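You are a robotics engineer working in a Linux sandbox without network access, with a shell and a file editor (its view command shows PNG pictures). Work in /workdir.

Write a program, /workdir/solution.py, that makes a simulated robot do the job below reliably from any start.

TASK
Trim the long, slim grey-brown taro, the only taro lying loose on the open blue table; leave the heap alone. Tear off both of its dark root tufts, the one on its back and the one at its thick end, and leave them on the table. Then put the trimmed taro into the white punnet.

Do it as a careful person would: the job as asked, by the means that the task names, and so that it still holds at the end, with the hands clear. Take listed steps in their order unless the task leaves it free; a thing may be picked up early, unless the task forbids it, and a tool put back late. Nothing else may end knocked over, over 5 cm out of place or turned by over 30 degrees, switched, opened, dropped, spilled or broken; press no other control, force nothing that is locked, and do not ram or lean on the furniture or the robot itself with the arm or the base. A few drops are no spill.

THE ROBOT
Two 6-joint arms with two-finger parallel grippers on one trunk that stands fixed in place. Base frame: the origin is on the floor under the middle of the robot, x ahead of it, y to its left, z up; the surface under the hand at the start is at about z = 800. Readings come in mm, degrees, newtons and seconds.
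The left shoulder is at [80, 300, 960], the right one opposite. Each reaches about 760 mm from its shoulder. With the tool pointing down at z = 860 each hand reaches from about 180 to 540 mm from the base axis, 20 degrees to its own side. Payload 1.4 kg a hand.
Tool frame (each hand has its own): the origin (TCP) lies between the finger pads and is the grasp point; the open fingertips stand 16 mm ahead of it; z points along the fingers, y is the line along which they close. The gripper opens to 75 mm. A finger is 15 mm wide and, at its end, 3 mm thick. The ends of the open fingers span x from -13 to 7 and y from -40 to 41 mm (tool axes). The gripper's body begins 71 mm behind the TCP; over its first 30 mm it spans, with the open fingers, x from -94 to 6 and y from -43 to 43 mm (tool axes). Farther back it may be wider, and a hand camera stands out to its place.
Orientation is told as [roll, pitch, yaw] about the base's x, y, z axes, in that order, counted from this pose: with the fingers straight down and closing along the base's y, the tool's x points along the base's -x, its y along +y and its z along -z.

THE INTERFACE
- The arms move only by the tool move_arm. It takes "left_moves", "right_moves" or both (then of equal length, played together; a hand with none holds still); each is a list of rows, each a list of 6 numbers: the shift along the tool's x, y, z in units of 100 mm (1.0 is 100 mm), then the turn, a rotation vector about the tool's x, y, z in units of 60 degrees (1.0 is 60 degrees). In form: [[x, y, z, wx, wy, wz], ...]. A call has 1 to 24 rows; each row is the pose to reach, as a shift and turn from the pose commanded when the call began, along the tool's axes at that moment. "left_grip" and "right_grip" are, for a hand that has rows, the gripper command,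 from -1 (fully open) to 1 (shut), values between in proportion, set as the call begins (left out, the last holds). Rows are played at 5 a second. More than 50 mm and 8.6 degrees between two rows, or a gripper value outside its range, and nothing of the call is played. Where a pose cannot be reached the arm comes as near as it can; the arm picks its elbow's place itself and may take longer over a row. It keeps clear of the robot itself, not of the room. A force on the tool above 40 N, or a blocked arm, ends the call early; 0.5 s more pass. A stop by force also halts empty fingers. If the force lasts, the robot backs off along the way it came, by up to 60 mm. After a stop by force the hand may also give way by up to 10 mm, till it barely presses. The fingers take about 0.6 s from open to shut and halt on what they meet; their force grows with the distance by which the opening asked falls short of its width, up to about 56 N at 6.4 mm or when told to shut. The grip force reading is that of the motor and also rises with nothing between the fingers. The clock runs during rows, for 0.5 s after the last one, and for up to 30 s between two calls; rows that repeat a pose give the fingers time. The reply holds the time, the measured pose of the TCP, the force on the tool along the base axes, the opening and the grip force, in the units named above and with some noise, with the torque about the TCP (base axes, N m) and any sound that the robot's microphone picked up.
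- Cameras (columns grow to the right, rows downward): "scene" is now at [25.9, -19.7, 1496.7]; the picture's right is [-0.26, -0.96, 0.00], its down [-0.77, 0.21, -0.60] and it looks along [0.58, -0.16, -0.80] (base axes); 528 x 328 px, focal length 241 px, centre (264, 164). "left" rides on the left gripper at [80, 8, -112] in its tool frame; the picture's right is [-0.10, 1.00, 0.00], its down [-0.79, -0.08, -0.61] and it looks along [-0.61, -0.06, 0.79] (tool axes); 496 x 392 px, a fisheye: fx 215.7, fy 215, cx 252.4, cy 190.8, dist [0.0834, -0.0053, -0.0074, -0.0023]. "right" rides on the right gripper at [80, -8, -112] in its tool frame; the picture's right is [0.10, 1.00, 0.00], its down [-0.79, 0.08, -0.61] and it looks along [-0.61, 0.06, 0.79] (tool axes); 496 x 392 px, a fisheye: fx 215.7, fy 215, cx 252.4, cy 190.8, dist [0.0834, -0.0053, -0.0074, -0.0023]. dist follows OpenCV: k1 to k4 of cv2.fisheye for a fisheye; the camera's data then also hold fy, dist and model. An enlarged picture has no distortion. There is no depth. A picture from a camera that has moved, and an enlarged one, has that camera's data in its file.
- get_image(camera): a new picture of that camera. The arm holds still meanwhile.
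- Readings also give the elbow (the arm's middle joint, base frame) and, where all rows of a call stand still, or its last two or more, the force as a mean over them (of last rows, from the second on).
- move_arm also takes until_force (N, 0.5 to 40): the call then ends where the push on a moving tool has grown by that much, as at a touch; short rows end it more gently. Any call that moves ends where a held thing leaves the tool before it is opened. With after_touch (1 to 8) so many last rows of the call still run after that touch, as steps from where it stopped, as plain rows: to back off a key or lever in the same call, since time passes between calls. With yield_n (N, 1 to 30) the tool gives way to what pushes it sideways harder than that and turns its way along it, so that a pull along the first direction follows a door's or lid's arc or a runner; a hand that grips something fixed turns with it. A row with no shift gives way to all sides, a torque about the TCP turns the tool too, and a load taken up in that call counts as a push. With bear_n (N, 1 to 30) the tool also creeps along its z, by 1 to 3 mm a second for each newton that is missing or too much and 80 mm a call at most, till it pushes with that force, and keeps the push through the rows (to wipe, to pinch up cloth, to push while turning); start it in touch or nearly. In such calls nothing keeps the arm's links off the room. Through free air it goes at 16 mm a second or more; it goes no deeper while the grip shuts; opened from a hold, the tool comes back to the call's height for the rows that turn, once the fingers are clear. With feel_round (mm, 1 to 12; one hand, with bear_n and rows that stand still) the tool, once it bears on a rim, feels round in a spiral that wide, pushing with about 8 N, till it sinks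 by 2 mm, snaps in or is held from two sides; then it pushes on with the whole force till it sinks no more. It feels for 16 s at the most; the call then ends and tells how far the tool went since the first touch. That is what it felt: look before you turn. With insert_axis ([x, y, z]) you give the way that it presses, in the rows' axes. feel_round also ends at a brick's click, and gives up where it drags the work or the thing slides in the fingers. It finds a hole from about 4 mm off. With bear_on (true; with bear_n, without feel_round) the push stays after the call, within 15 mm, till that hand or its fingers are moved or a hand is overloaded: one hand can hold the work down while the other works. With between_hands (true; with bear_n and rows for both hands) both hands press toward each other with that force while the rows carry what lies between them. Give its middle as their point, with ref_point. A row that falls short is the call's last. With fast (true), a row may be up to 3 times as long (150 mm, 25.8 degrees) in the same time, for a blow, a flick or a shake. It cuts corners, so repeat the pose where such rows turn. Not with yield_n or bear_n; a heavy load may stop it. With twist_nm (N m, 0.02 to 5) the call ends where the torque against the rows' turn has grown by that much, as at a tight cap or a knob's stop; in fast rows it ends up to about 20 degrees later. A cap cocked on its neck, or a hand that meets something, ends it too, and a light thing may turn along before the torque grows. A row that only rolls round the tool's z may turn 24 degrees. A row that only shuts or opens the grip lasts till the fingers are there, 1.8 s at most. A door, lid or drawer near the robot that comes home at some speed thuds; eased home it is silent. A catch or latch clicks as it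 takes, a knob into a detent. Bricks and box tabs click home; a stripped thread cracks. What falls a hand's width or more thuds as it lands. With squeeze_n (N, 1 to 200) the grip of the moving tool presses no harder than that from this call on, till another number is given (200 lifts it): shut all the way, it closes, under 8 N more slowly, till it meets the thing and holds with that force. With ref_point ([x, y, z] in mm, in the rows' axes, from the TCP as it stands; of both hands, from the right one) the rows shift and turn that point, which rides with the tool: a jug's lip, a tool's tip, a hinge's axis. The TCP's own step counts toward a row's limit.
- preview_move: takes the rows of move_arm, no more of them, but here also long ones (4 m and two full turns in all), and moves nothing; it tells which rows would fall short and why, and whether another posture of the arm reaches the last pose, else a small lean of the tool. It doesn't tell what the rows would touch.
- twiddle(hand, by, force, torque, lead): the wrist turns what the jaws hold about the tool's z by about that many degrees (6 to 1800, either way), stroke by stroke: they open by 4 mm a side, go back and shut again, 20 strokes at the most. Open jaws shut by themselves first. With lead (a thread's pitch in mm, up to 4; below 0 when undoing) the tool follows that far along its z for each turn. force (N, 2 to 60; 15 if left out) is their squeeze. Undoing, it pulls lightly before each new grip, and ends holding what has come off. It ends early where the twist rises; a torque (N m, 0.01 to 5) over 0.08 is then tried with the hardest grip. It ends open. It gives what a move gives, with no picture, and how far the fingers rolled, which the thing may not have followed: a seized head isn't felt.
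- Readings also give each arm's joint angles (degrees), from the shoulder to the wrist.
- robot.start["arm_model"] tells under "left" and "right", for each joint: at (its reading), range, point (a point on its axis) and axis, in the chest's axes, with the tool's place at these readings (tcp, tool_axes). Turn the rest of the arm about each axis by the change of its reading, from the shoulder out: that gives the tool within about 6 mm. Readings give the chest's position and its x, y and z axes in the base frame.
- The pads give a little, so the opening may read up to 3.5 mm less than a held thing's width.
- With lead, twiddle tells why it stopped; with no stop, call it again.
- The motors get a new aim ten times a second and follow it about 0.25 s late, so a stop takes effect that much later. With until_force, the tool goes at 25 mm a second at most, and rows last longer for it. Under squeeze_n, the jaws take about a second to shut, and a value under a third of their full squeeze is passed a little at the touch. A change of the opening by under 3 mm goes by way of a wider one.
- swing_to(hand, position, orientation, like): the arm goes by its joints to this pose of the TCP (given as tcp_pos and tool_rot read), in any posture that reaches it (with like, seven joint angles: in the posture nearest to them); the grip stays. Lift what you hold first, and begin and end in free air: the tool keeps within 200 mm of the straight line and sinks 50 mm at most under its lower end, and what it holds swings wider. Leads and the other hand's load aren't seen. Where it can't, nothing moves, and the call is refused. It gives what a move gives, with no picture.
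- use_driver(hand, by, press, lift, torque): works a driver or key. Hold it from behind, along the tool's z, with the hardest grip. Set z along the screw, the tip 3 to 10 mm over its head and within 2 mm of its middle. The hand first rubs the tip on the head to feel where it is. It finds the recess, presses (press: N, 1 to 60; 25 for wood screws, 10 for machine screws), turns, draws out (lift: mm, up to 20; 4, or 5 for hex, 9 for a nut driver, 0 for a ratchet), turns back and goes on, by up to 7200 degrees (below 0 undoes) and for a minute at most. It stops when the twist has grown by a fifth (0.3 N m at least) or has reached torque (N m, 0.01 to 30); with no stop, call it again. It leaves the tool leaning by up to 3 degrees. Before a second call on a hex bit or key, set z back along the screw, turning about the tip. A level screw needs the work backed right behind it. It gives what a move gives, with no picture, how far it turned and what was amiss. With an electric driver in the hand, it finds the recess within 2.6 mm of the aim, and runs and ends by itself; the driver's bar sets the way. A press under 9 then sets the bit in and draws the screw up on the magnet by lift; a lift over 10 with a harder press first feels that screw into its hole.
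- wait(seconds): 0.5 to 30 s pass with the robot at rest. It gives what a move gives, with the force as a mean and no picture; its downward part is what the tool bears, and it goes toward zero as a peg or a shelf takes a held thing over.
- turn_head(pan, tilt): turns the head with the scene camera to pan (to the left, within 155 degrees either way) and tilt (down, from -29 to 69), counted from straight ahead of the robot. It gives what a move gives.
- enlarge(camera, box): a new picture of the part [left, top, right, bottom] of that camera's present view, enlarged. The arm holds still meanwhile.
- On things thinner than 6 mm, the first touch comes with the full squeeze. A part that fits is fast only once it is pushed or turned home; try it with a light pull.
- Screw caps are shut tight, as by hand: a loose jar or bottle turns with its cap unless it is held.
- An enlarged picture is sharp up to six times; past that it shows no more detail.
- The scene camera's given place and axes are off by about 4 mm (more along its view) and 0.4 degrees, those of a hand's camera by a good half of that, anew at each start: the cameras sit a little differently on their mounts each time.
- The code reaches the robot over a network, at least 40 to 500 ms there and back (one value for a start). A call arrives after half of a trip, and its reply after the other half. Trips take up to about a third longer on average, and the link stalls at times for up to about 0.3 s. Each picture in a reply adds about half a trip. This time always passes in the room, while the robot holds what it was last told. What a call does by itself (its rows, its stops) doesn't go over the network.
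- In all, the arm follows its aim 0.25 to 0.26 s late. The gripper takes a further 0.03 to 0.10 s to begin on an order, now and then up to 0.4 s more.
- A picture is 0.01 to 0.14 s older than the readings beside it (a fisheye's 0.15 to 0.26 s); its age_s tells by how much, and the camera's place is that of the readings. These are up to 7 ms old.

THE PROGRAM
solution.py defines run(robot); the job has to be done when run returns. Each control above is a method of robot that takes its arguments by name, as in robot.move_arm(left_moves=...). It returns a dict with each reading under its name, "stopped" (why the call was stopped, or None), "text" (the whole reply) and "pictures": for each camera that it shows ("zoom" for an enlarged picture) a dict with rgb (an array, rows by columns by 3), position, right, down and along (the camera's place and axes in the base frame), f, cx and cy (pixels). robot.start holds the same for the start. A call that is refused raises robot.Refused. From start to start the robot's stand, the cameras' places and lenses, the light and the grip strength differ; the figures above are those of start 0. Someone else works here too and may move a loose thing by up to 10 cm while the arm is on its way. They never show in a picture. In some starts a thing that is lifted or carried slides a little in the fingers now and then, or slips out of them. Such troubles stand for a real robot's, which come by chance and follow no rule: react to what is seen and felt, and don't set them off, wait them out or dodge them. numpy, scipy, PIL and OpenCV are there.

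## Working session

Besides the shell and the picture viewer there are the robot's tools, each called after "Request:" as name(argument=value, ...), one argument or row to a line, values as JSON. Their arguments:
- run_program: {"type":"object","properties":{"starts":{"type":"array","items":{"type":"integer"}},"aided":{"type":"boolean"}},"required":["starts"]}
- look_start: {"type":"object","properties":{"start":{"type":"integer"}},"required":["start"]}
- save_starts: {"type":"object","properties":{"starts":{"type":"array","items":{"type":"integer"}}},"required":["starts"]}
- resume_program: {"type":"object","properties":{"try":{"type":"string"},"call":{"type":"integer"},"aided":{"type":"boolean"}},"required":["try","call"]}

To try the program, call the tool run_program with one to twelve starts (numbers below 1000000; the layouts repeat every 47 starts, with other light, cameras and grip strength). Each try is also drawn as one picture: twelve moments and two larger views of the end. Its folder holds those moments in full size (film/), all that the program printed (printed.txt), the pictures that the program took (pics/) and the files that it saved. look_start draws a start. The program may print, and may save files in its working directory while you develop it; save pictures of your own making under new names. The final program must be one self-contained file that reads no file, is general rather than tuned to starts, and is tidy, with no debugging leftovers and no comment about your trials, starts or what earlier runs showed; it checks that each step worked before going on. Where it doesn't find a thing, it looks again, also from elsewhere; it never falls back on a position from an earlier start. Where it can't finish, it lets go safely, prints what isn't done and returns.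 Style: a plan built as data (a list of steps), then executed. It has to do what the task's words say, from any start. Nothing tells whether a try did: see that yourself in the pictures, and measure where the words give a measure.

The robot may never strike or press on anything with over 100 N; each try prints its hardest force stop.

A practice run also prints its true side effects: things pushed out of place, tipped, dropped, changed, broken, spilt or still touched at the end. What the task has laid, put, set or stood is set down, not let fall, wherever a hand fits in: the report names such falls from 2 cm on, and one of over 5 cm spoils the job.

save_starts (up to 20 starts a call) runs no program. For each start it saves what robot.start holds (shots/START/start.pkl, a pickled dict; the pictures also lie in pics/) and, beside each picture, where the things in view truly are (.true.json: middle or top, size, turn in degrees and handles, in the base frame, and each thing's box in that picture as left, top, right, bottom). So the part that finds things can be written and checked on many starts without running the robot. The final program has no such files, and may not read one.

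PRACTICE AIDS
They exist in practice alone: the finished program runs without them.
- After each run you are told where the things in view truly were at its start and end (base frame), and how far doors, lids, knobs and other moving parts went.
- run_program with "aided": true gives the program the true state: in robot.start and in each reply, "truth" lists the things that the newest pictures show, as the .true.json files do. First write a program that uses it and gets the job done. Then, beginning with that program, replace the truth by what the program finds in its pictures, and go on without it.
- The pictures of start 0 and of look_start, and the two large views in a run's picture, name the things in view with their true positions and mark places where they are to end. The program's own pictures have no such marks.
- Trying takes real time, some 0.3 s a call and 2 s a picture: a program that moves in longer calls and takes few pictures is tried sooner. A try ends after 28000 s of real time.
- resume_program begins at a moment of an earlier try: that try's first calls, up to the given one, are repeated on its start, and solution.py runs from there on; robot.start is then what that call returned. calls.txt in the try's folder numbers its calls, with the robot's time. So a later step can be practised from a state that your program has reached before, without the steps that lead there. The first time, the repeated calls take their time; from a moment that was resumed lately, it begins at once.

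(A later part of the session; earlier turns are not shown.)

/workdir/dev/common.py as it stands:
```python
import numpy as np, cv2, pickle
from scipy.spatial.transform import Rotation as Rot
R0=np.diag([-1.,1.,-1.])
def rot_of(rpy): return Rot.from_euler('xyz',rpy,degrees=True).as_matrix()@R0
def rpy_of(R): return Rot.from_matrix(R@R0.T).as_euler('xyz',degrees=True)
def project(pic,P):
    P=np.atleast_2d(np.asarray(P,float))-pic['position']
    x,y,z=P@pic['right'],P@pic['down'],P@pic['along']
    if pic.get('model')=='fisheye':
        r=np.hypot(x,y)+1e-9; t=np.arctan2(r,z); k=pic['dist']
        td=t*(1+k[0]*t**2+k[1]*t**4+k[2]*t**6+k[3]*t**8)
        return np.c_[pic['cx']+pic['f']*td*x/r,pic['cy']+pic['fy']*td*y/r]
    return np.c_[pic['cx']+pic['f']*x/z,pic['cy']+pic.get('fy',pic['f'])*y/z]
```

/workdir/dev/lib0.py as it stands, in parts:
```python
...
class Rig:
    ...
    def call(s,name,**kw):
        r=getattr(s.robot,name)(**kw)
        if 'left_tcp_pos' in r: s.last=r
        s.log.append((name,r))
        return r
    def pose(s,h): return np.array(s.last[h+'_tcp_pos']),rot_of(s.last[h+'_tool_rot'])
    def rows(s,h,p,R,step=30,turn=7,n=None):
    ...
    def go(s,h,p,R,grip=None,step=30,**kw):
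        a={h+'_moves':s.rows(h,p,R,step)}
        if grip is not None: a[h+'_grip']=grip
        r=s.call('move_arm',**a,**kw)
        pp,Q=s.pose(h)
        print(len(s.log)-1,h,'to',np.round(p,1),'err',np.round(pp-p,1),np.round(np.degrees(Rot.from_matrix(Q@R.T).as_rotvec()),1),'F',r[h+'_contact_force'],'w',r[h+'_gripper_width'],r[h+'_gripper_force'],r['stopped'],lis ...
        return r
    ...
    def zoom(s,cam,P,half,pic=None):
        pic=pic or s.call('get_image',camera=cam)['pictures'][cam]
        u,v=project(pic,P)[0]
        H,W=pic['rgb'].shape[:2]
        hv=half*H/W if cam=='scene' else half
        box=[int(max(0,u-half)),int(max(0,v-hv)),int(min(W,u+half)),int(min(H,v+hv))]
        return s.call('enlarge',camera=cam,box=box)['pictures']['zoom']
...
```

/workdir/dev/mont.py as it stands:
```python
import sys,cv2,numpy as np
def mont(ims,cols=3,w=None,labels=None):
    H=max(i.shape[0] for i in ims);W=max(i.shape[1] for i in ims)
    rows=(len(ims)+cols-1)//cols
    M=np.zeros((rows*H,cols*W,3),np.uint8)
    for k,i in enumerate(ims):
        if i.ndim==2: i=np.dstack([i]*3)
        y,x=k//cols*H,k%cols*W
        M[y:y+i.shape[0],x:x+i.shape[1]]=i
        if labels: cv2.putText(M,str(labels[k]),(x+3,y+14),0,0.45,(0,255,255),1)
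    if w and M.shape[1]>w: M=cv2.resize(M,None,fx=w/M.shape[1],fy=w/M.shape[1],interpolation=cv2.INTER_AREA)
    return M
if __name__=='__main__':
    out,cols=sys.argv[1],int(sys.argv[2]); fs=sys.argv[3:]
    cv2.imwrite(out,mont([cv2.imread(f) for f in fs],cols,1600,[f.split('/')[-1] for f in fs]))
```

View /tmp/m.png

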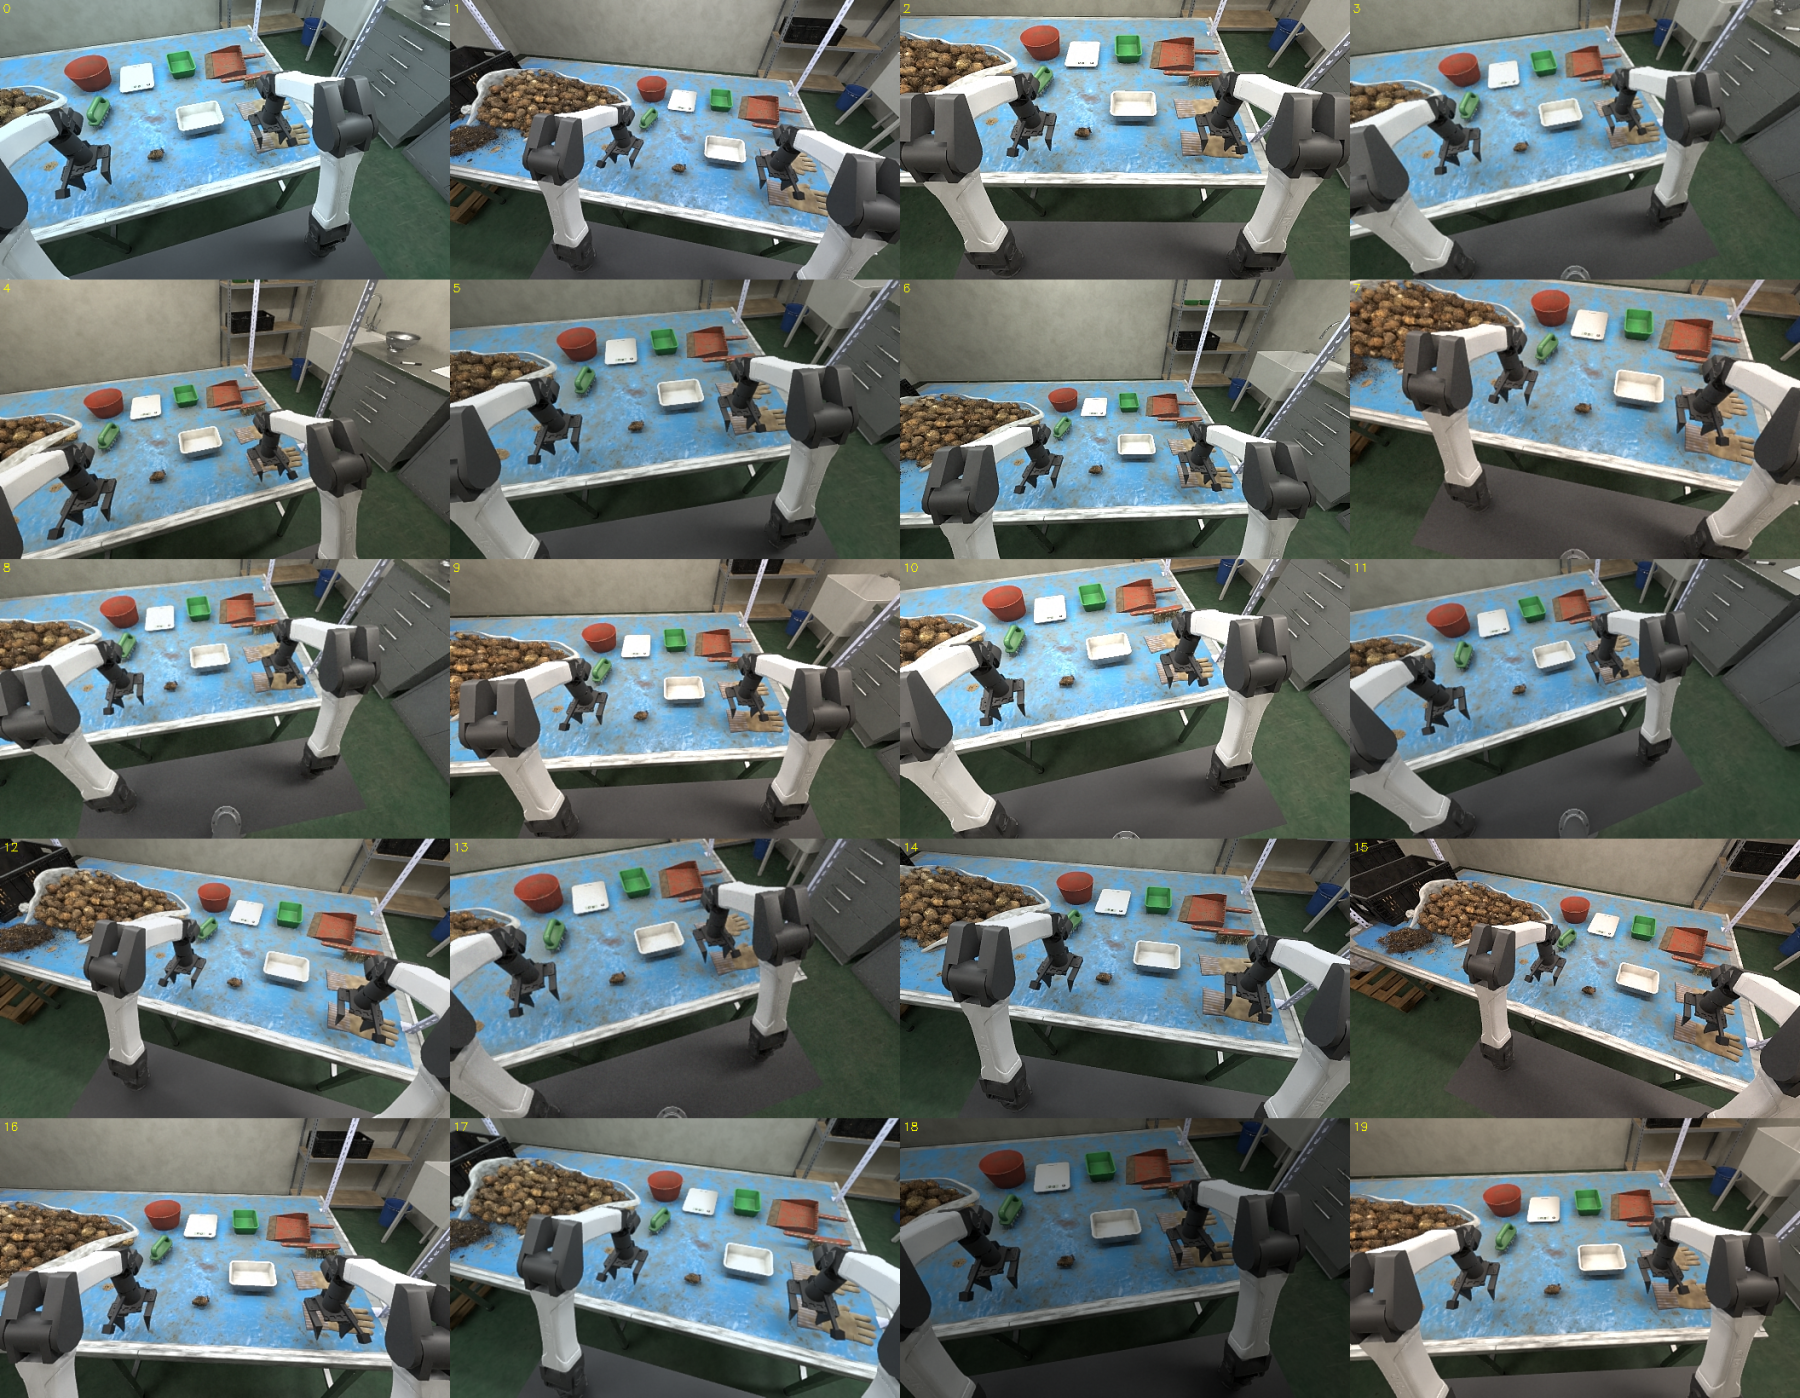

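Request:
run_program(
  starts=[0,1,3],
  aided=true,
)

```text
start 0: the program ran to its end; ended at 32 s after 44 calls; force stops 0; side effects: none; picture: runs/007_start0/film.png
truly, at the start (base frame, mm): slim grey stray taro middle [507.0, 126.0, 817.0], turned -90.0 degrees; punnet middle [635.0, -80.0, 827.0], turned -90.0 degrees; right work glove middle [470.0, -396.0, 804.0], turned -94.0 degrees; top root tuft middle [508.0, 124.0, 845.0], turned -90.0 degrees; side root tuft middle [519.0, 91.0, 823.0], turned -90.0 degrees; left work glove middle [654.0, -395.0, 804.0], turned -87.0 degrees; mud cake middle [573.0, 513.0, 804.0], turned -80.0 degrees; mud cake middle [467.0, 644.0, 805.0], turned -105.0 degrees; scrubbing brush middle [797.0, 341.0, 842.0], turned -15.0 degrees; hand brush middle [820.0, -360.0, 839.0], turned -86.0 degrees
truly, at the end (base frame, mm): slim grey stray taro middle [507.0, 126.0, 817.0], turned -90.0 degrees; punnet middle [635.0, -80.0, 827.0], turned -90.0 degrees; top root tuft middle [508.0, 124.0, 845.0], turned -90.0 degrees; side root tuft middle [519.0, 91.0, 823.0], turned -90.0 degrees; mud cake middle [573.0, 513.0, 804.0], turned -80.0 degrees; mud cake middle [467.0, 644.0, 805.0], turned -105.0 degrees; scrubbing brush middle [797.0, 341.0, 842.0], turned -15.0 degrees; kitchen scale tare button middle [944.0, 125.0, 819.0], slid to -0.0 (shut 0.0, open 2.0)
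truly, parts that move: kitchen scale tare button slides from 0 (shut) to 2 (open) mm: -0 at the start, -0 to -0 on the way, -0 at the end
11 left to [488.9 126.  899.6] err [-1.4  0.8  3.1] [-0.7 -0.4 -0.3] F [-6.5, 3.0, -1.3] w 75.0 0.2 None []
15 left to [490.1 142.9 897.8] err [ 2.2 -1.  -7.6] [1.1 0.9 0.4] F [8.4, -3.0, 0.7] w 75.0 0.1 None []
19 left to [507.  149.9 897.8] err [-0.6 -1.   8.4] [-0.1 -0.9  0.2] F [-8.0, 0.4, -2.0] w 75.0 0.2 None []
23 left to [507.  151.  875.3] err [-0.5  0.1 -6.7] [0.2 0.8 0.1] F [3.3, -1.1, 1.1] w 75.0 0.1 None []
27 left to [507.  154.3 860.3] err [-1.4 -0.1 -2.8] [-0.2  0.5 -0.2] F [5.2, -0.2, 0.2] w 75.0 0.2 None []
31 left to [400 300 900] err [-1.1  0.1 -4. ] [-0.6  0.2 -0.7] F [-0.1, -1.4, -2.3] w 75.0 0.1 None []
32 right to [ 400 -100  920] err [ 1.3 -2.3 -2.9] [-0.5  0.6 -0.7] F [2.8, 0.1, -1.5] w 75.0 0.2 None []
33 right to [462.   81.  905.6] err [-5.9 -3.2  6.9] [ 0.4 -0.5  0.7] F [-1.4, -3.1, 2.4] w 75.0 0.0 None []
37 right to [490.1  79.5 891.5] err [0.8 7.6 2.8] [ 0.3 -0.6 -0.3] F [-8.3, -4.2, -0.4] w 75.0 0.0 None []
41 right to [500.9  91.2 877.4] err [ 1.1 -0.3  0.6] [-0.  -0.1 -0.2] F [-11.9, -6.6, -0.6] w 75.0 0.2 None []

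start 1: the program ran to its end; ended at 31 s after 44 calls; force stops 0; side effects: none; picture: runs/007_start1/film.png
truly, at the start (base frame, mm): slim grey stray taro middle [457.0, 76.0, 817.0], turned -90.0 degrees; punnet middle [585.0, -130.0, 827.0], turned -90.0 degrees; right work glove middle [420.0, -446.0, 804.0], turned -94.0 degrees; mud cake middle [523.0, 463.0, 804.0], turned -80.0 degrees; top root tuft middle [458.0, 74.0, 845.0], turned -90.0 degrees; left work glove middle [604.0, -445.0, 804.0], turned -87.0 degrees; side root tuft middle [469.0, 41.0, 823.0], turned -90.0 degrees; mud cake middle [417.0, 594.0, 805.0], turned -105.0 degrees; scrubbing brush middle [747.0, 291.0, 842.0], turned -15.0 degrees; hand brush middle [770.0, -410.0, 839.0], turned -86.0 degrees; muddy taro middle [804.0, 480.0, 818.0], turned -50.0 degrees
truly, at the end (base frame, mm): slim grey stray taro middle [457.0, 76.0, 817.0], turned -90.0 degrees; punnet middle [585.0, -130.0, 827.0], turned -90.0 degrees; top root tuft middle [458.0, 74.0, 845.0], turned -90.0 degrees; side root tuft middle [469.0, 41.0, 823.0], turned -90.0 degrees; mud cake middle [523.0, 463.0, 804.0], turned -80.0 degrees; mud cake middle [417.0, 594.0, 805.0], turned -105.0 degrees; scrubbing brush middle [747.0, 291.0, 842.0], turned -15.0 degrees; kitchen scale tare button middle [894.0, 75.0, 819.0], slid to -0.0 (shut 0.0, open 2.0)
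truly, parts that move: kitchen scale tare button slides from 0 (shut) to 2 (open) mm: -0 at the start, -0 to -0 on the way, -0 at the end
11 left to [438.9  76.  899.6] err [-0.7 -0.8  2.5] [-0.6 -0.2 -0.3] F [-7.9, 4.8, -1.9] w 75.0 0.0 None []
15 left to [440.1  92.9 897.8] err [ 0.6  1.1 -6.4] [1.  0.9 0.4] F [4.7, -3.1, 0.9] w 75.0 0.0 None []
19 left to [457.   99.9 897.8] err [-1.8  0.8  6.9] [-0.3 -0.9  0.1] F [-8.4, 2.3, -1.3] w 75.0 0.1 None []
23 left to [457.  101.  875.3] err [ 2.1 -1.1 -1.8] [ 0.3 -0.  -0.3] F [4.9, -2.1, 0.9] w 75.0 0.1 None []
27 left to [457.  104.3 860.3] err [-1.5  0.2 -5.4] [0.4 1.2 0.1] F [6.5, -1.4, -0.7] w 75.0 0.1 None []
31 left to [400 300 900] err [-0.1 -1.4  1. ] [-0.9 -1.  -0.5] F [-1.2, 0.3, -0.4] w 75.0 0.1 None []
32 right to [ 400 -100  920] err [ 0.1 -3.  -4.9] [-0.3  0.7 -0.5] F [0.1, 0.0, -0.9] w 75.0 0.1 None []
33 right to [412.   31.  905.6] err [-2.2  0.2  5.3] [-0.2 -0.5  0.6] F [-5.2, -5.7, -1.1] w 75.0 0.0 None []
37 right to [440.1  29.5 891.5] err [0.6 2.7 2.9] [ 0.9 -0.5 -0.3] F [-4.5, -3.8, 0.3] w 75.0 0.1 None []
41 right to [450.9  41.2 877.4] err [0.7 1.2 0.6] [-0.3 -0.3 -0.2] F [-7.3, -4.0, -1.3] w 75.0 0.1 None []

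start 3: the program ran to its end; ended at 23 s after 44 calls; force stops 0; side effects: none; picture: runs/007_start3/film.png
truly, at the start (base frame, mm): slim grey stray taro middle [457.0, 126.0, 817.0], turned -90.0 degrees; punnet middle [585.0, -80.0, 827.0], turned -90.0 degrees; right work glove middle [420.0, -396.0, 804.0], turned -94.0 degrees; top root tuft middle [458.0, 124.0, 845.0], turned -90.0 degrees; side root tuft middle [469.0, 91.0, 823.0], turned -90.0 degrees; left work glove middle [604.0, -395.0, 804.0], turned -87.0 degrees; mud cake middle [523.0, 513.0, 804.0], turned -80.0 degrees; scrubbing brush middle [747.0, 341.0, 842.0], turned -15.0 degrees; mud cake middle [417.0, 644.0, 805.0], turned -105.0 degrees; hand brush middle [770.0, -360.0, 839.0], turned -86.0 degrees
truly, at the end (base frame, mm): slim grey stray taro middle [457.0, 126.0, 817.0], turned -90.0 degrees; punnet middle [585.0, -80.0, 827.0], turned -90.0 degrees; top root tuft middle [458.0, 124.0, 845.0], turned -90.0 degrees; side root tuft middle [469.0, 91.0, 823.0], turned -90.0 degrees; mud cake middle [523.0, 513.0, 804.0], turned -80.0 degrees; scrubbing brush middle [747.0, 341.0, 842.0], turned -15.0 degrees; mud cake middle [417.0, 644.0, 805.0], turned -105.0 degrees
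11 left to [438.9 126.  899.6] err [-3.4  1.   1.6] [-0.3  0.1 -0.2] F [-3.2, 2.8, -0.8] w 74.9 0.2 None []
15 left to [440.1 142.9 897.8] err [ 3.7 -1.7 -5.1] [0.8 0.2 0.4] F [4.1, -2.9, 0.5] w 74.9 0.0 None []
19 left to [457.  149.9 897.8] err [-2.  -0.1  5.2] [-0.3 -0.5 -0. ] F [-4.9, -0.2, -0.8] w 74.9 0.1 None []
23 left to [457.  151.  875.3] err [0.8 0.6 2.4] [ 0.   0.  -0.2] F [-4.0, 0.3, 0.4] w 74.9 0.1 None []
27 left to [457.  154.3 860.3] err [ 1.6 -0.8  0.6] [ 0.2 -0.4  0.2] F [-0.7, -1.5, 1.1] w 74.9 0.1 None []
31 left to [400 300 900] err [-0.8 -1.3 -3.7] [-0.8  0.2 -0.9] F [-1.5, -0.4, -0.5] w 74.9 0.1 None []
32 right to [ 400 -100  920] err [ 1.7 -2.5 -3. ] [-0.3  0.9 -0.7] F [0.7, -0.6, 0.5] w 74.9 0.1 None []
33 right to [412.   81.  905.6] err [-4.9 -0.7  5.4] [ 0.1 -0.6  1.1] F [-4.6, -6.2, -1.0] w 74.9 0.1 None []
37 right to [440.1  79.5 891.5] err [0.4 3.7 2.8] [ 0.5 -0.7 -0.7] F [-8.0, -6.1, -0.7] w 74.9 0.1 None []
41 right to [450.9  91.2 877.4] err [-0.8  0.4  1.2] [ 0.1 -0.   0.1] F [0.0, 1.3, 0.9] w 74.9 0.1 None []
```

```bash
cd /workdir; cat > dev/loc0.py <<'E'
import numpy as np, cv2, pickle, time
from scipy.spatial.transform import Rotation as Rot
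from scipy.optimize import least_squares
from common import rot_of
TABLE=800.
class View:
    def __init__(s,pic,p=None,R=None):
        s.pic=pic; s.rgb=np.asarray(pic['rgb'])
        s.p=np.array(pic['position'],float) if p is None else p
        s.R=Rot.from_matrix(np.c_[pic['right'],pic['down'],pic['along']]).as_matrix() if R is None else R
        s.f=np.array([pic['f'],pic.get('fy',pic['f'])]); s.c=np.array([pic['cx'],pic['cy']])-0.5
        s.k=pic['dist'] if pic.get('model')=='fisheye' else None
    def at(s,p,R): return View(s.pic,p,R)
    def _d(s,t):
        k=s.k;t2=t*t
        return t*(1+t2*(k[0]+t2*(k[1]+t2*(k[2]+t2*k[3]))))
    def project(s,P):
        Q=(np.asarray(P,float)-s.p)@s.R
        if s.k is None: return s.c+s.f*Q[...,:2]/np.maximum(Q[...,2:],1e-3)
        r=np.hypot(Q[...,0],Q[...,1])[...,None]+1e-9
        return s.c+s.f*Q[...,:2]/r*s._d(np.minimum(np.arctan2(r,Q[...,2:]),1.45))
    def rays(s,uv):
        m=(np.asarray(uv,float)-s.c)/s.f
        if s.k is None: d=np.concatenate([m,np.ones(m.shape[:-1]+(1,))],-1); d/=np.linalg.norm(d,axis=-1,keepdims=True)
        else:
            r=np.linalg.norm(m,axis=-1,keepdims=True)+1e-9; T=np.linspace(0,1.45,300); t=np.interp(r,s._d(T),T)
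            d=np.concatenate([m/r*np.sin(t),np.cos(t)],-1)
        return d@s.R.T
    def on_plane(s,uv,z):
        d=s.rays(uv); t=(z-s.p[2])/np.minimum(d[...,2:],-1e-3)
        return s.p+t*d
    def grid(s):
        h,w=s.rgb.shape[:2]; return np.dstack(np.meshgrid(np.arange(w),np.arange(h))).astype(float)
def sample(img,uv,border=0):
    uv=np.clip(uv,-1e4,1e4).astype(np.float32)
    return cv2.remap(img,uv[...,0],uv[...,1],cv2.INTER_LINEAR,borderValue=border)
def blur(a,s): return cv2.GaussianBlur(a,(0,0),s)
def blueness(rgb,s=0.8):
    a=blur(rgb.astype(np.float32),s)+4
    return np.log(a[...,2]/a[...,0]), a.mean(2)
def table_mask(rgb):
    b,v=blueness(rgb)
    blue=b>0.3
    lvl=np.median(v[blue]) if blue.sum()>100 else 100
    return b,(v>0.5*lvl)&(blur((blue&(v>0.5*lvl)).astype(np.float32),6)>0.15)
class Map:
    X0,Y0,S=230.,-450.,1.25
    def __init__(s,views):
        gx,gy=np.meshgrid(s.X0+s.S*np.arange(560),s.Y0+s.S*np.arange(800))
        P=np.dstack([gx,gy,np.full_like(gx,TABLE)])
        s.b=np.zeros(gx.shape,np.float32); s.m=np.zeros(gx.shape,np.float32)
        for v in views:
            b,m=table_mask(v.rgb); uv=v.project(P)
            ins=sample(np.ones_like(b),uv)>0.99
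            s.b[ins]=sample(b,uv)[ins]; s.m[ins]=sample(m.astype(np.float32),uv)[ins]
    def render(s,v):
        g=v.grid(); d=v.rays(g); P=v.on_plane(g,TABLE)
        uv=(P[...,:2]-[s.X0,s.Y0])/s.S
        return sample(s.b,uv),(sample(s.m,uv)>0.9)&(d[...,2]<-0.22)
    def locate(s,v,dbg=None):
        b,m=table_mask(v.rgb)
        def band(b,m):
            m=m.astype(np.float32)
            return (blur(b*m,1.2)/(blur(m,1.2)+1e-3)-blur(b*m,8)/(blur(m,8)+1e-3))*m
        B=band(b,m); H,W=B.shape
        for it,(half,reach,step,tol) in enumerate([(20,40,20,5),(16,10,16,2),(14,4,12,1)]):
            rb,rm=s.render(v); A=band(rb,rm)
            Bp=cv2.copyMakeBorder(B,reach,reach,reach,reach,cv2.BORDER_CONSTANT)
            src=[];dst=[]
            for y in range(half,H-half,step):
                for x in range(half,W-half,step):
                    w=np.s_[y-half:y+half+1,x-half:x+half+1]
                    if rm[w].mean()<0.9 or m[w].mean()<0.9 or A[w].std()<0.015: continue
                    c=cv2.matchTemplate(Bp[y-half:y+half+1+2*reach,x-half:x+half+1+2*reach],A[w],cv2.TM_CCOEFF_NORMED)
                    _,best,_,(i,j)=cv2.minMaxLoc(c)
                    if best<0.55 or not(0<i<2*reach and 0<j<2*reach): continue
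                    sub=lambda a,b,c:0.5*(a-c)/min(a-2*b+c,-1e-6)
                    src.append((x,y));dst.append((x+i-reach+sub(*c[j,i-1:i+2]),y+j-reach+sub(*c[j-1:j+2,i])))
            if len(src)<8: return None,0,9
            P=v.on_plane(np.array(src),TABLE); dst=np.array(dst)
            def pose(x): return v.at(v.p+x[:3],Rot.from_rotvec(np.radians(x[3:])).as_matrix()@v.R)
            def res(x): return np.r_[(pose(x).project(P)-dst).ravel()/tol,x[:3]/15,x[3:]/6]
            x=np.zeros(6)
            for sc in ([4,1] if it==0 else [1]):
                x=least_squares(res,x,loss='cauchy',f_scale=sc*0.6).x
            e=np.linalg.norm(pose(x).project(P)-dst,axis=1); v=pose(x)
        if dbg is not None:
            im=v.rgb[...,::-1].copy()
            for d,ee in zip(dst,e): cv2.circle(im,tuple(np.round(d).astype(int)),2,(0,255,0) if ee<1 else (0,0,255),-1)
            dbg+= [im,np.clip(128+400*A,0,255).astype(np.uint8),np.clip(128+400*B,0,255).astype(np.uint8)]
        return v,int((e<1).sum()),np.median(e)
if __name__=='__main__':
    import sys
    from mont import mont
    np.set_printoptions(precision=1,suppress=True,linewidth=200)
    for run in sys.argv[1:]:
        log=pickle.load(open(run+'/log.pkl','rb'))
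        M=Map([View(log[i][1]['pictures']['zoom']) for i in (3,4,5)])
        dbg=[]
        for i,(n,r) in enumerate(log):
            if n=='get_image':
                h=list(r['pictures'])[0]
                if h=='scene': continue
                v=View(r['pictures'][h]); t=time.time()
                w,n,e=M.locate(v,dbg)
                if w is None: print(i,h,'fail');continue
                D=w.R@v.R.T
                last=[x for _,x in log[:i+1] if 'left_tcp_pos' in x][-1]
                tcp=np.array(last[h+'_tcp_pos']); tt=w.p+D@(tcp-v.p)
                dw=np.degrees(Rot.from_matrix(D).as_rotvec())
                print(i,h,n,round(e,2),'dcam',w.p-v.p,'drot',dw,'tool',rot_of(last[h+'_tool_rot']).T@dw,'dtcp',tt-tcp,round(time.time()-t,2))
        cv2.imwrite('/tmp/m.png',mont(dbg[6:9]+dbg[18:21]+dbg[-3:],3,1600))
E
cd dev; python3 loc0.py ../runs/007_start{0,1,3}
```

```text
7 left 151 0.43 dcam [ 2.9  6.8 10.7] drot [-0.8  3.   0.4] tool [ 0.9  3.  -0.4] dtcp [-2.9  5.7  6.8] 0.44
9 right 116 0.49 dcam [ 4.1  8.5 -0.5] drot [ 0.   0.1 -1.7] tool [-0.   0.1  1.7] dtcp [ 4.1  6.2 -0.7] 0.27
12 left 274 0.52 dcam [ 2.6 10.5  6. ] drot [0.6 3.1 0.3] tool [-0.6  3.1 -0.1] dtcp [-2.2 12.   0.2] 0.63
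16 left 238 0.66 dcam [ 3.8 13.8  5.2] drot [0.9 3.5 0.1] tool [ 1.7  3.1 -0.6] dtcp [-1.2 15.2 -0.5] 0.68
20 left 256 0.48 dcam [ 8.  16.7  1.1] drot [0.5 3.2 0.2] tool [ 2.9  0.6 -1.3] dtcp [ 4.  17.4  0.4] 0.72
24 left 239 0.56 dcam [ 6.4 16.7 -1.3] drot [0.3 3.2 0.2] tool [ 2.6  0.3 -1.8] dtcp [ 3.7 17.  -1.5] 0.64
28 left 196 0.7 dcam [ 4.8 15.4 -3.4] drot [0.  3.1 0.2] tool [ 2.   0.  -2.4] dtcp [ 4.2 15.3 -3. ] 0.45
34 right 148 0.57 dcam [ 1.4  6.3 -2.6] drot [ 0.   1.2 -0.9] tool [0.  0.9 1.3] dtcp [ 2.5  4.9 -4.5] 0.44
38 right 190 0.47 dcam [-2.3  7.5 -2. ] drot [-0.6  1.5 -0.9] tool [-0.2  1.1  1.5] dtcp [-0.8  6.6 -4.3] 0.34
42 right 167 0.51 dcam [-2.7  6.6 -2. ] drot [-0.8  1.5 -1. ] tool [-0.3  1.1  1.7] dtcp [-1.   6.  -4.4] 0.36
7 left 182 0.52 dcam [-8.3  8.  -3.6] drot [ 0.2 -1.3 -6.2] tool [-0.2 -1.3  6.1] dtcp [-7.1 -0.3 -1.9] 0.33
9 right 110 0.62 dcam [-10.3   4.   -0.6] drot [-1.7 -0.3  4.4] tool [ 1.7 -0.3 -4.4] dtcp [-10.6   6.8  -0.5] 0.28
12 left 288 0.4 dcam [-8.   7.7 -3.5] drot [ 1.9 -1.3 -5.7] tool [-0.3 -1.3  6. ] dtcp [-7.3 -0.1 -1.4] 0.36
16 left 260 0.47 dcam [-1.7  0.4 -1.6] drot [ 1.7 -2.7 -5.7] tool [-1.1 -0.7  6.4] dtcp [-6.5 -4.3 -0.8] 0.37
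20 left 222 0.65 dcam [-1.  -8.1 -0.7] drot [-0.1 -3.4 -5.8] tool [-1.2 -0.2  6.6] dtcp [-7.8 -7.2 -1.1] 0.33
24 left 219 0.72 dcam [-0.9 -8.5  0.6] drot [ 0.  -4.4 -5.3] tool [-1.2  0.1  6.8] dtcp [-8.  -7.3 -0.4] 0.35
28 left 195 0.73 dcam [-1.3 -8.1  3.1] drot [ 0.1 -5.8 -4.3] tool [-1.1  0.2  7.1] dtcp [-9.  -7.1  1.5] 0.32
34 right 173 0.45 dcam [-6.8  0.9 -2.2] drot [-3.  -2.6  1.9] tool [ 1.4  0.3 -4.1] dtcp [-9.2  2.6 -3.5] 0.3
38 right 202 0.54 dcam [-7.   5.7 -1.1] drot [-2.1 -3.4  2.1] tool [ 1.3  0.8 -4.3] dtcp [-10.4   6.3  -3.7] 0.31
42 right 179 0.63 dcam [-6.4  6.8 -0.4] drot [-1.8 -3.4  2.3] tool [ 1.   1.1 -4.2] dtcp [-10.4   6.6  -3.7] 0.33
7 left 213 0.41 dcam [-4.   3.9  0.8] drot [-0.   0.2 -1.4] tool [0.  0.2 1.4] dtcp [-4.6  2.   0.5] 0.33
9 right 97 0.42 dcam [-6.3 -1.9 -2.9] drot [-0.4 -2.2  1. ] tool [ 0.4 -2.2 -1. ] dtcp [-2.1 -1.3  0.1] 0.26
12 left 295 0.45 dcam [-3.9  3.6 -0.8] drot [ 0.9  0.2 -1.4] tool [-0.5  0.3  1.5] dtcp [-4.5  2.5 -1.4] 0.36
16 left 252 0.56 dcam [-1.2  2.1  0.7] drot [ 1.2 -0.  -1.3] tool [-0.4  0.8  1.5] dtcp [-3.   2.2 -1.1] 0.34
20 left 249 0.56 dcam [ 1.7  1.3 -0.3] drot [ 0.6 -0.8 -1. ] tool [-0.3  0.5  1.2] dtcp [ 0.7  2.2 -1.5] 0.34
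24 left 230 0.58 dcam [1.6 1.8 0.1] drot [ 0.7 -0.8 -1.2] tool [-0.1  0.7  1.4] dtcp [-0.2  2.8 -1.6] 0.36
28 left 195 0.69 dcam [ 1.6 -0.2  0.7] drot [ 0.9 -1.2 -1. ] tool [-0.1  0.9  1.6] dtcp [-0.2  0.3 -1.5] 0.32
34 right 165 0.41 dcam [-5.6  0.2 -1.1] drot [-0.  -2.3  0.5] tool [ 0.8 -1.6 -1.6] dtcp [-5.8  1.1  2.4] 0.27
38 right 190 0.5 dcam [-8.3  3.9  0.3] drot [ 0.2 -2.5  0.1] tool [ 1.5 -1.1 -1.6] dtcp [-7.6  4.1  2.5] 0.29
42 right 169 0.52 dcam [-6.2  4.1  1.4] drot [-0.3 -2.6  0.4] tool [ 1.6 -0.2 -2.1] dtcp [-6.1  4.1  1.4] 0.31
```

View /tmp/m.png

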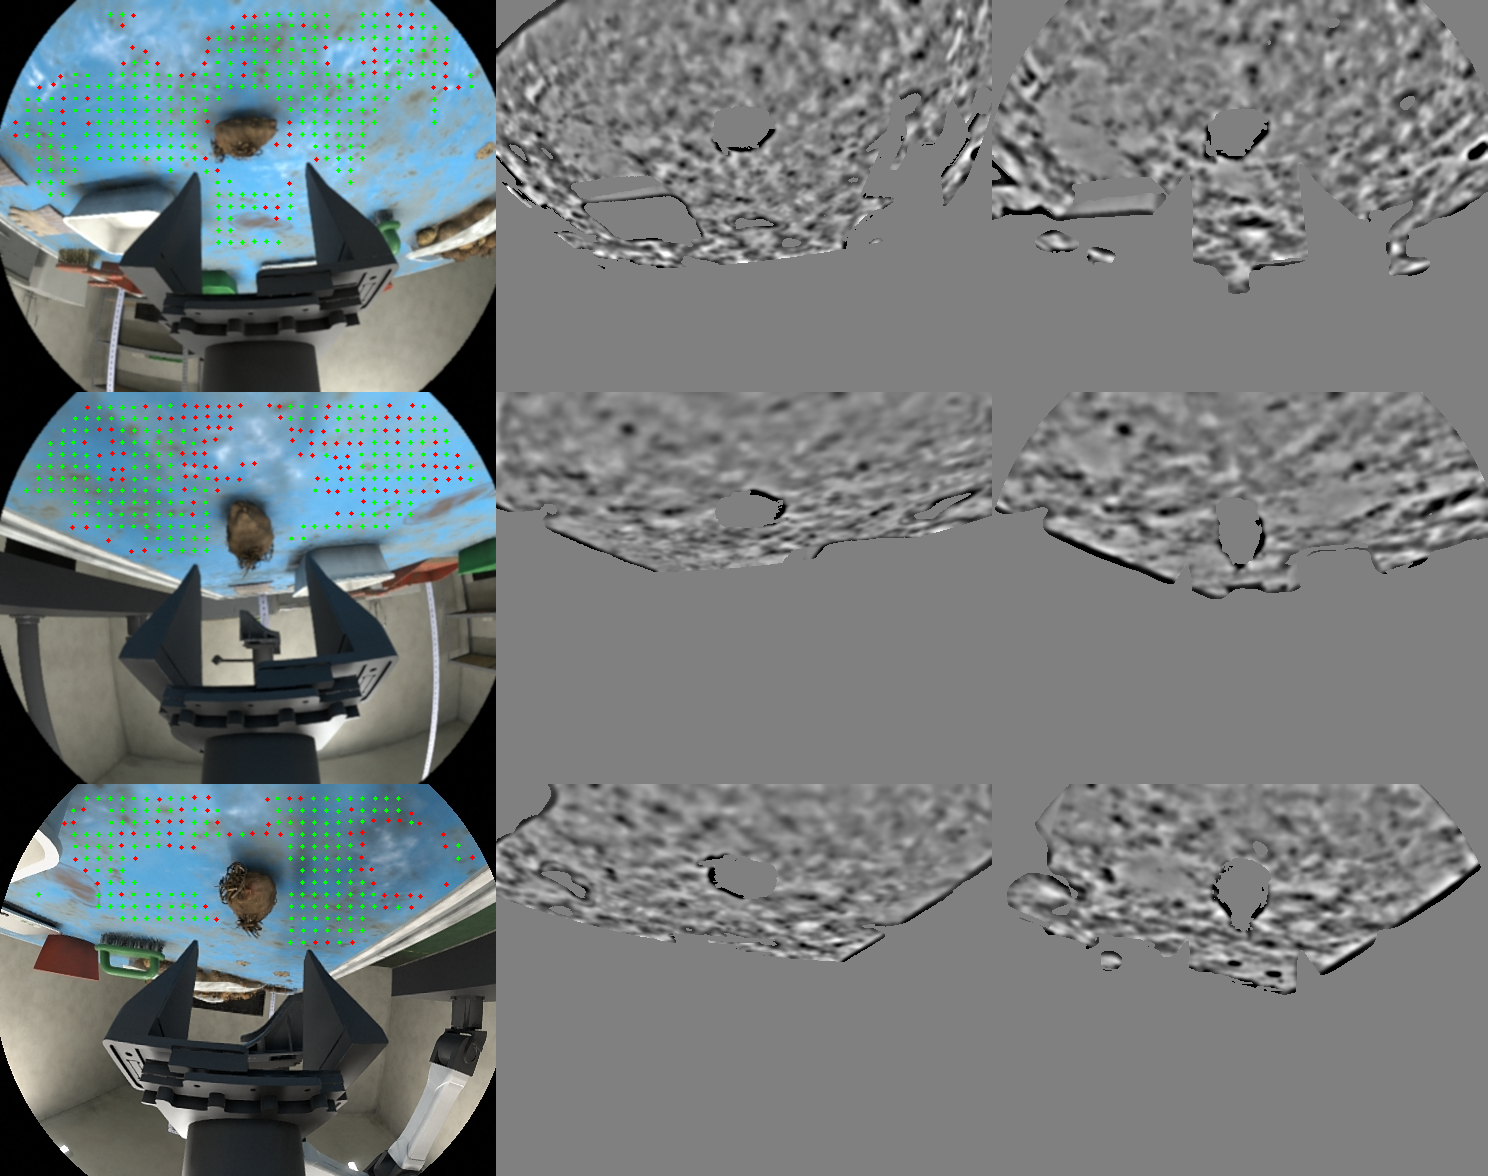

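```bash
cd /workdir/dev; cat > /tmp/v.py <<'E'
import sys; sys.path.insert(0,'/workdir/dev')
from loc0 import *
from mont import mont
np.set_printoptions(precision=1,suppress=True,linewidth=200)
ims=[]
for run in ['/workdir/runs/007_start0','/workdir/runs/007_start1','/workdir/runs/007_start3']:
    log=pickle.load(open(run+'/log.pkl','rb'))
    for i,h in [(8,'left'),(10,'right')]:
        v=View(log[i][1]['pictures']['zoom']); r=log[2][1] if 'left_tcp_pos' in log[2][1] else log[1][1]
        p=np.array(r[h+'_tcp_pos']);R=rot_of(r[h+'_tool_rot'])
        im=v.rgb[...,::-1].copy()
        for y in (-37.5,37.5):
            for x,z in [(0,0),(0,16),(7,16),(-7,16),(7,0)]:
                u=v.project(p+R@[x,y,z]); cv2.circle(im,tuple(np.round(u).astype(int)),2,(0,0,255) if x else (0,255,0),-1)
        ims.append(im)
cv2.imwrite('/tmp/m.png',mont(ims,3,1600))
print([k for k in log[7][1]])
E
python3 /tmp/v.py
```

```text
['stopped', 'text', 'taken', 'truth', 'pictures']
```

View /tmp/m.png

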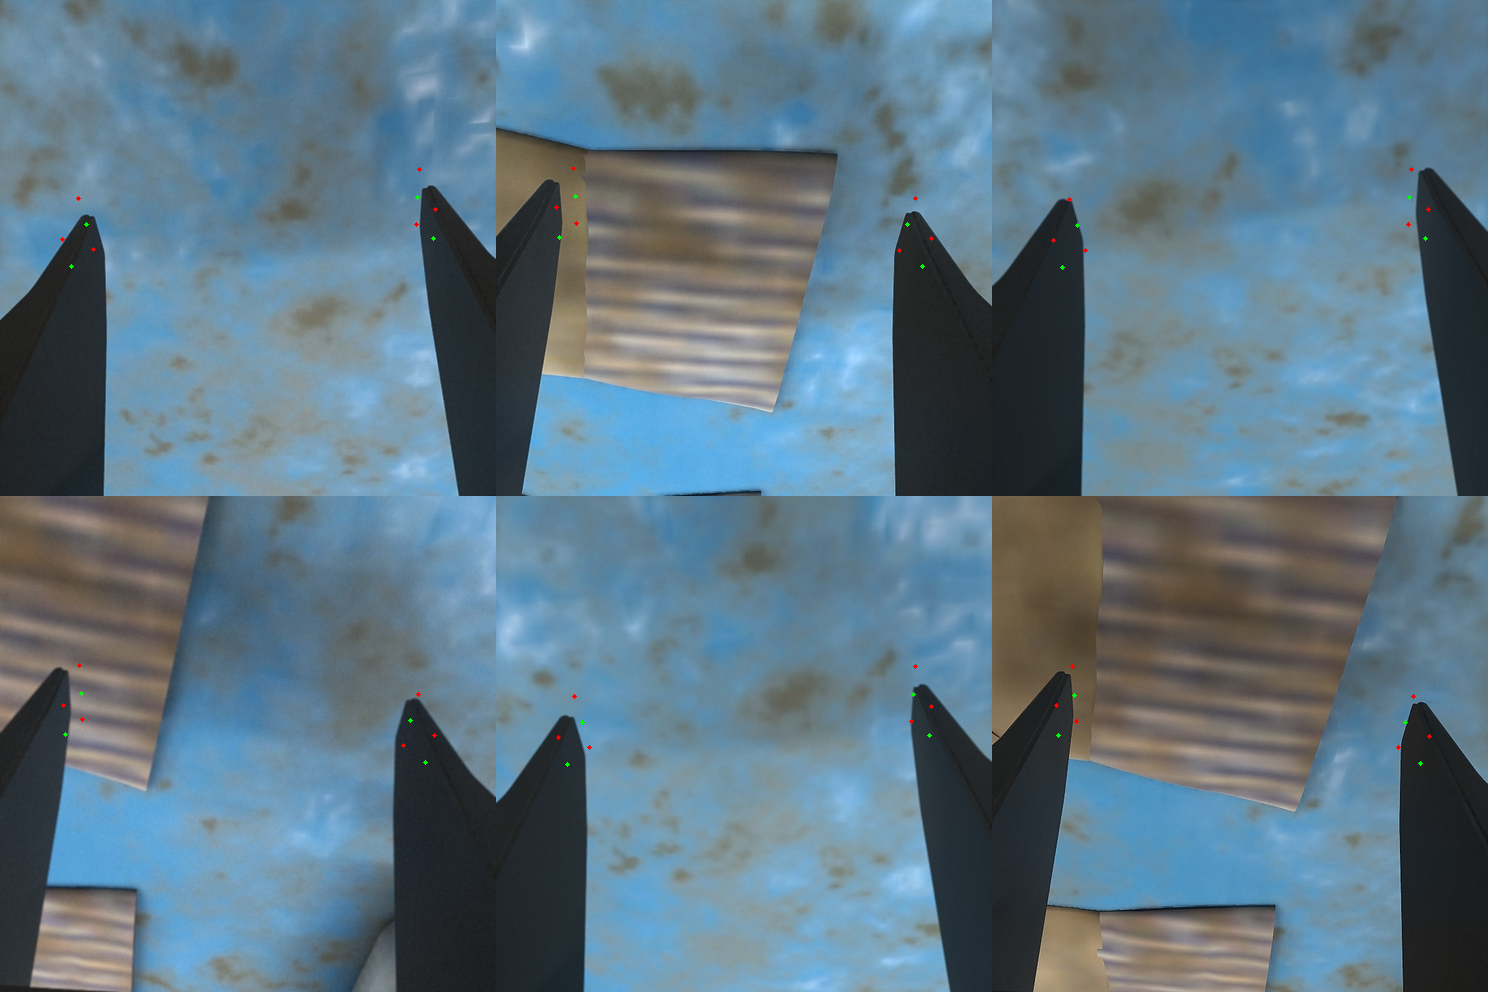

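```bash
cd /workdir/dev; cat > /tmp/v.py <<'E'
import sys; sys.path.insert(0,'/workdir/dev')
from loc0 import *
from mont import mont
np.set_printoptions(precision=2,suppress=True,linewidth=200)
log=pickle.load(open('/workdir/runs/007_start0/log.pkl','rb'))
print(log[7][1]['taken'],log[7][1]['text'])
for i,(n,r) in enumerate(log):
    if n=='get_image' and i>2:
        h=list(r['pictures'])[0]; v=View(r['pictures'][h])
        last=[x for _,x in log[:i+1] if 'left_tcp_pos' in x][-1]
        R=rot_of(last[h+'_tool_rot']); print(i,h,R.T@(v.p-last[h+'_tcp_pos']),np.degrees(Rot.from_matrix(R.T@v.R).as_rotvec()))
# hull
log=pickle.load(open('/workdir/runs/007_start0/log.pkl','rb'))
M=Map([View(log[i][1]['pictures']['zoom']) for i in (3,4,5)])
views=[View(log[6][1]['pictures']['zoom'])]
for i,(n,r) in enumerate(log):
    if n=='get_image' and i>10:
        h=list(r['pictures'])[0]; w,n,e=M.locate(View(r['pictures'][h]))
        z=View(log[i+1][1]['pictures']['zoom']); views.append(z.at(w.p,w.R))
pickle.dump([(v.pic,v.p,v.R) for v in views],open('/tmp/views0.pkl','wb'))
ims=[]
for v in views:
    im=v.rgb[...,::-1].copy()
    b,val=blueness(v.rgb,0.7)
    cs,_=cv2.findContours((b<-0.1).astype(np.uint8),cv2.RETR_LIST,cv2.CHAIN_APPROX_NONE)
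    cv2.drawContours(im,cs,-1,(0,255,0),1)
    for P in [(507,126,817),(508,124,845),(519,91,823)]:
        cv2.circle(im,tuple(np.round(v.project(np.array(P)+[0,0,0])).astype(int)),3,(0,0,255),-1)
    ims.append(im)
cv2.imwrite('/tmp/m.png',mont(ims,3,1500))
E
python3 /tmp/v.py
```

```text
 taken
7 left [  79.83    8.37 -111.03] [-28.5  -31.34  91.65]
9 right [  78.2    -8.13 -111.56] [-30.58 -27.74  81.05]
12 left [  80.12    7.85 -111.48] [-28.51 -31.35  91.73]
16 left [  80.34    7.76 -111.42] [-28.49 -31.24  91.75]
20 left [  80.      7.75 -111.58] [-28.45 -31.34  91.71]
24 left [  80.34    7.54 -111.83] [-28.51 -31.24  91.68]
28 left [  80.54    7.85 -112.01] [-28.45 -31.24  91.73]
34 right [  79.07   -8.78 -110.93] [-30.72 -27.74  81.1 ]
38 right [  79.63   -9.12 -111.6 ] [-30.56 -27.72  81.08]
42 right [  79.69   -9.28 -111.78] [-30.68 -27.63  81.05]
```

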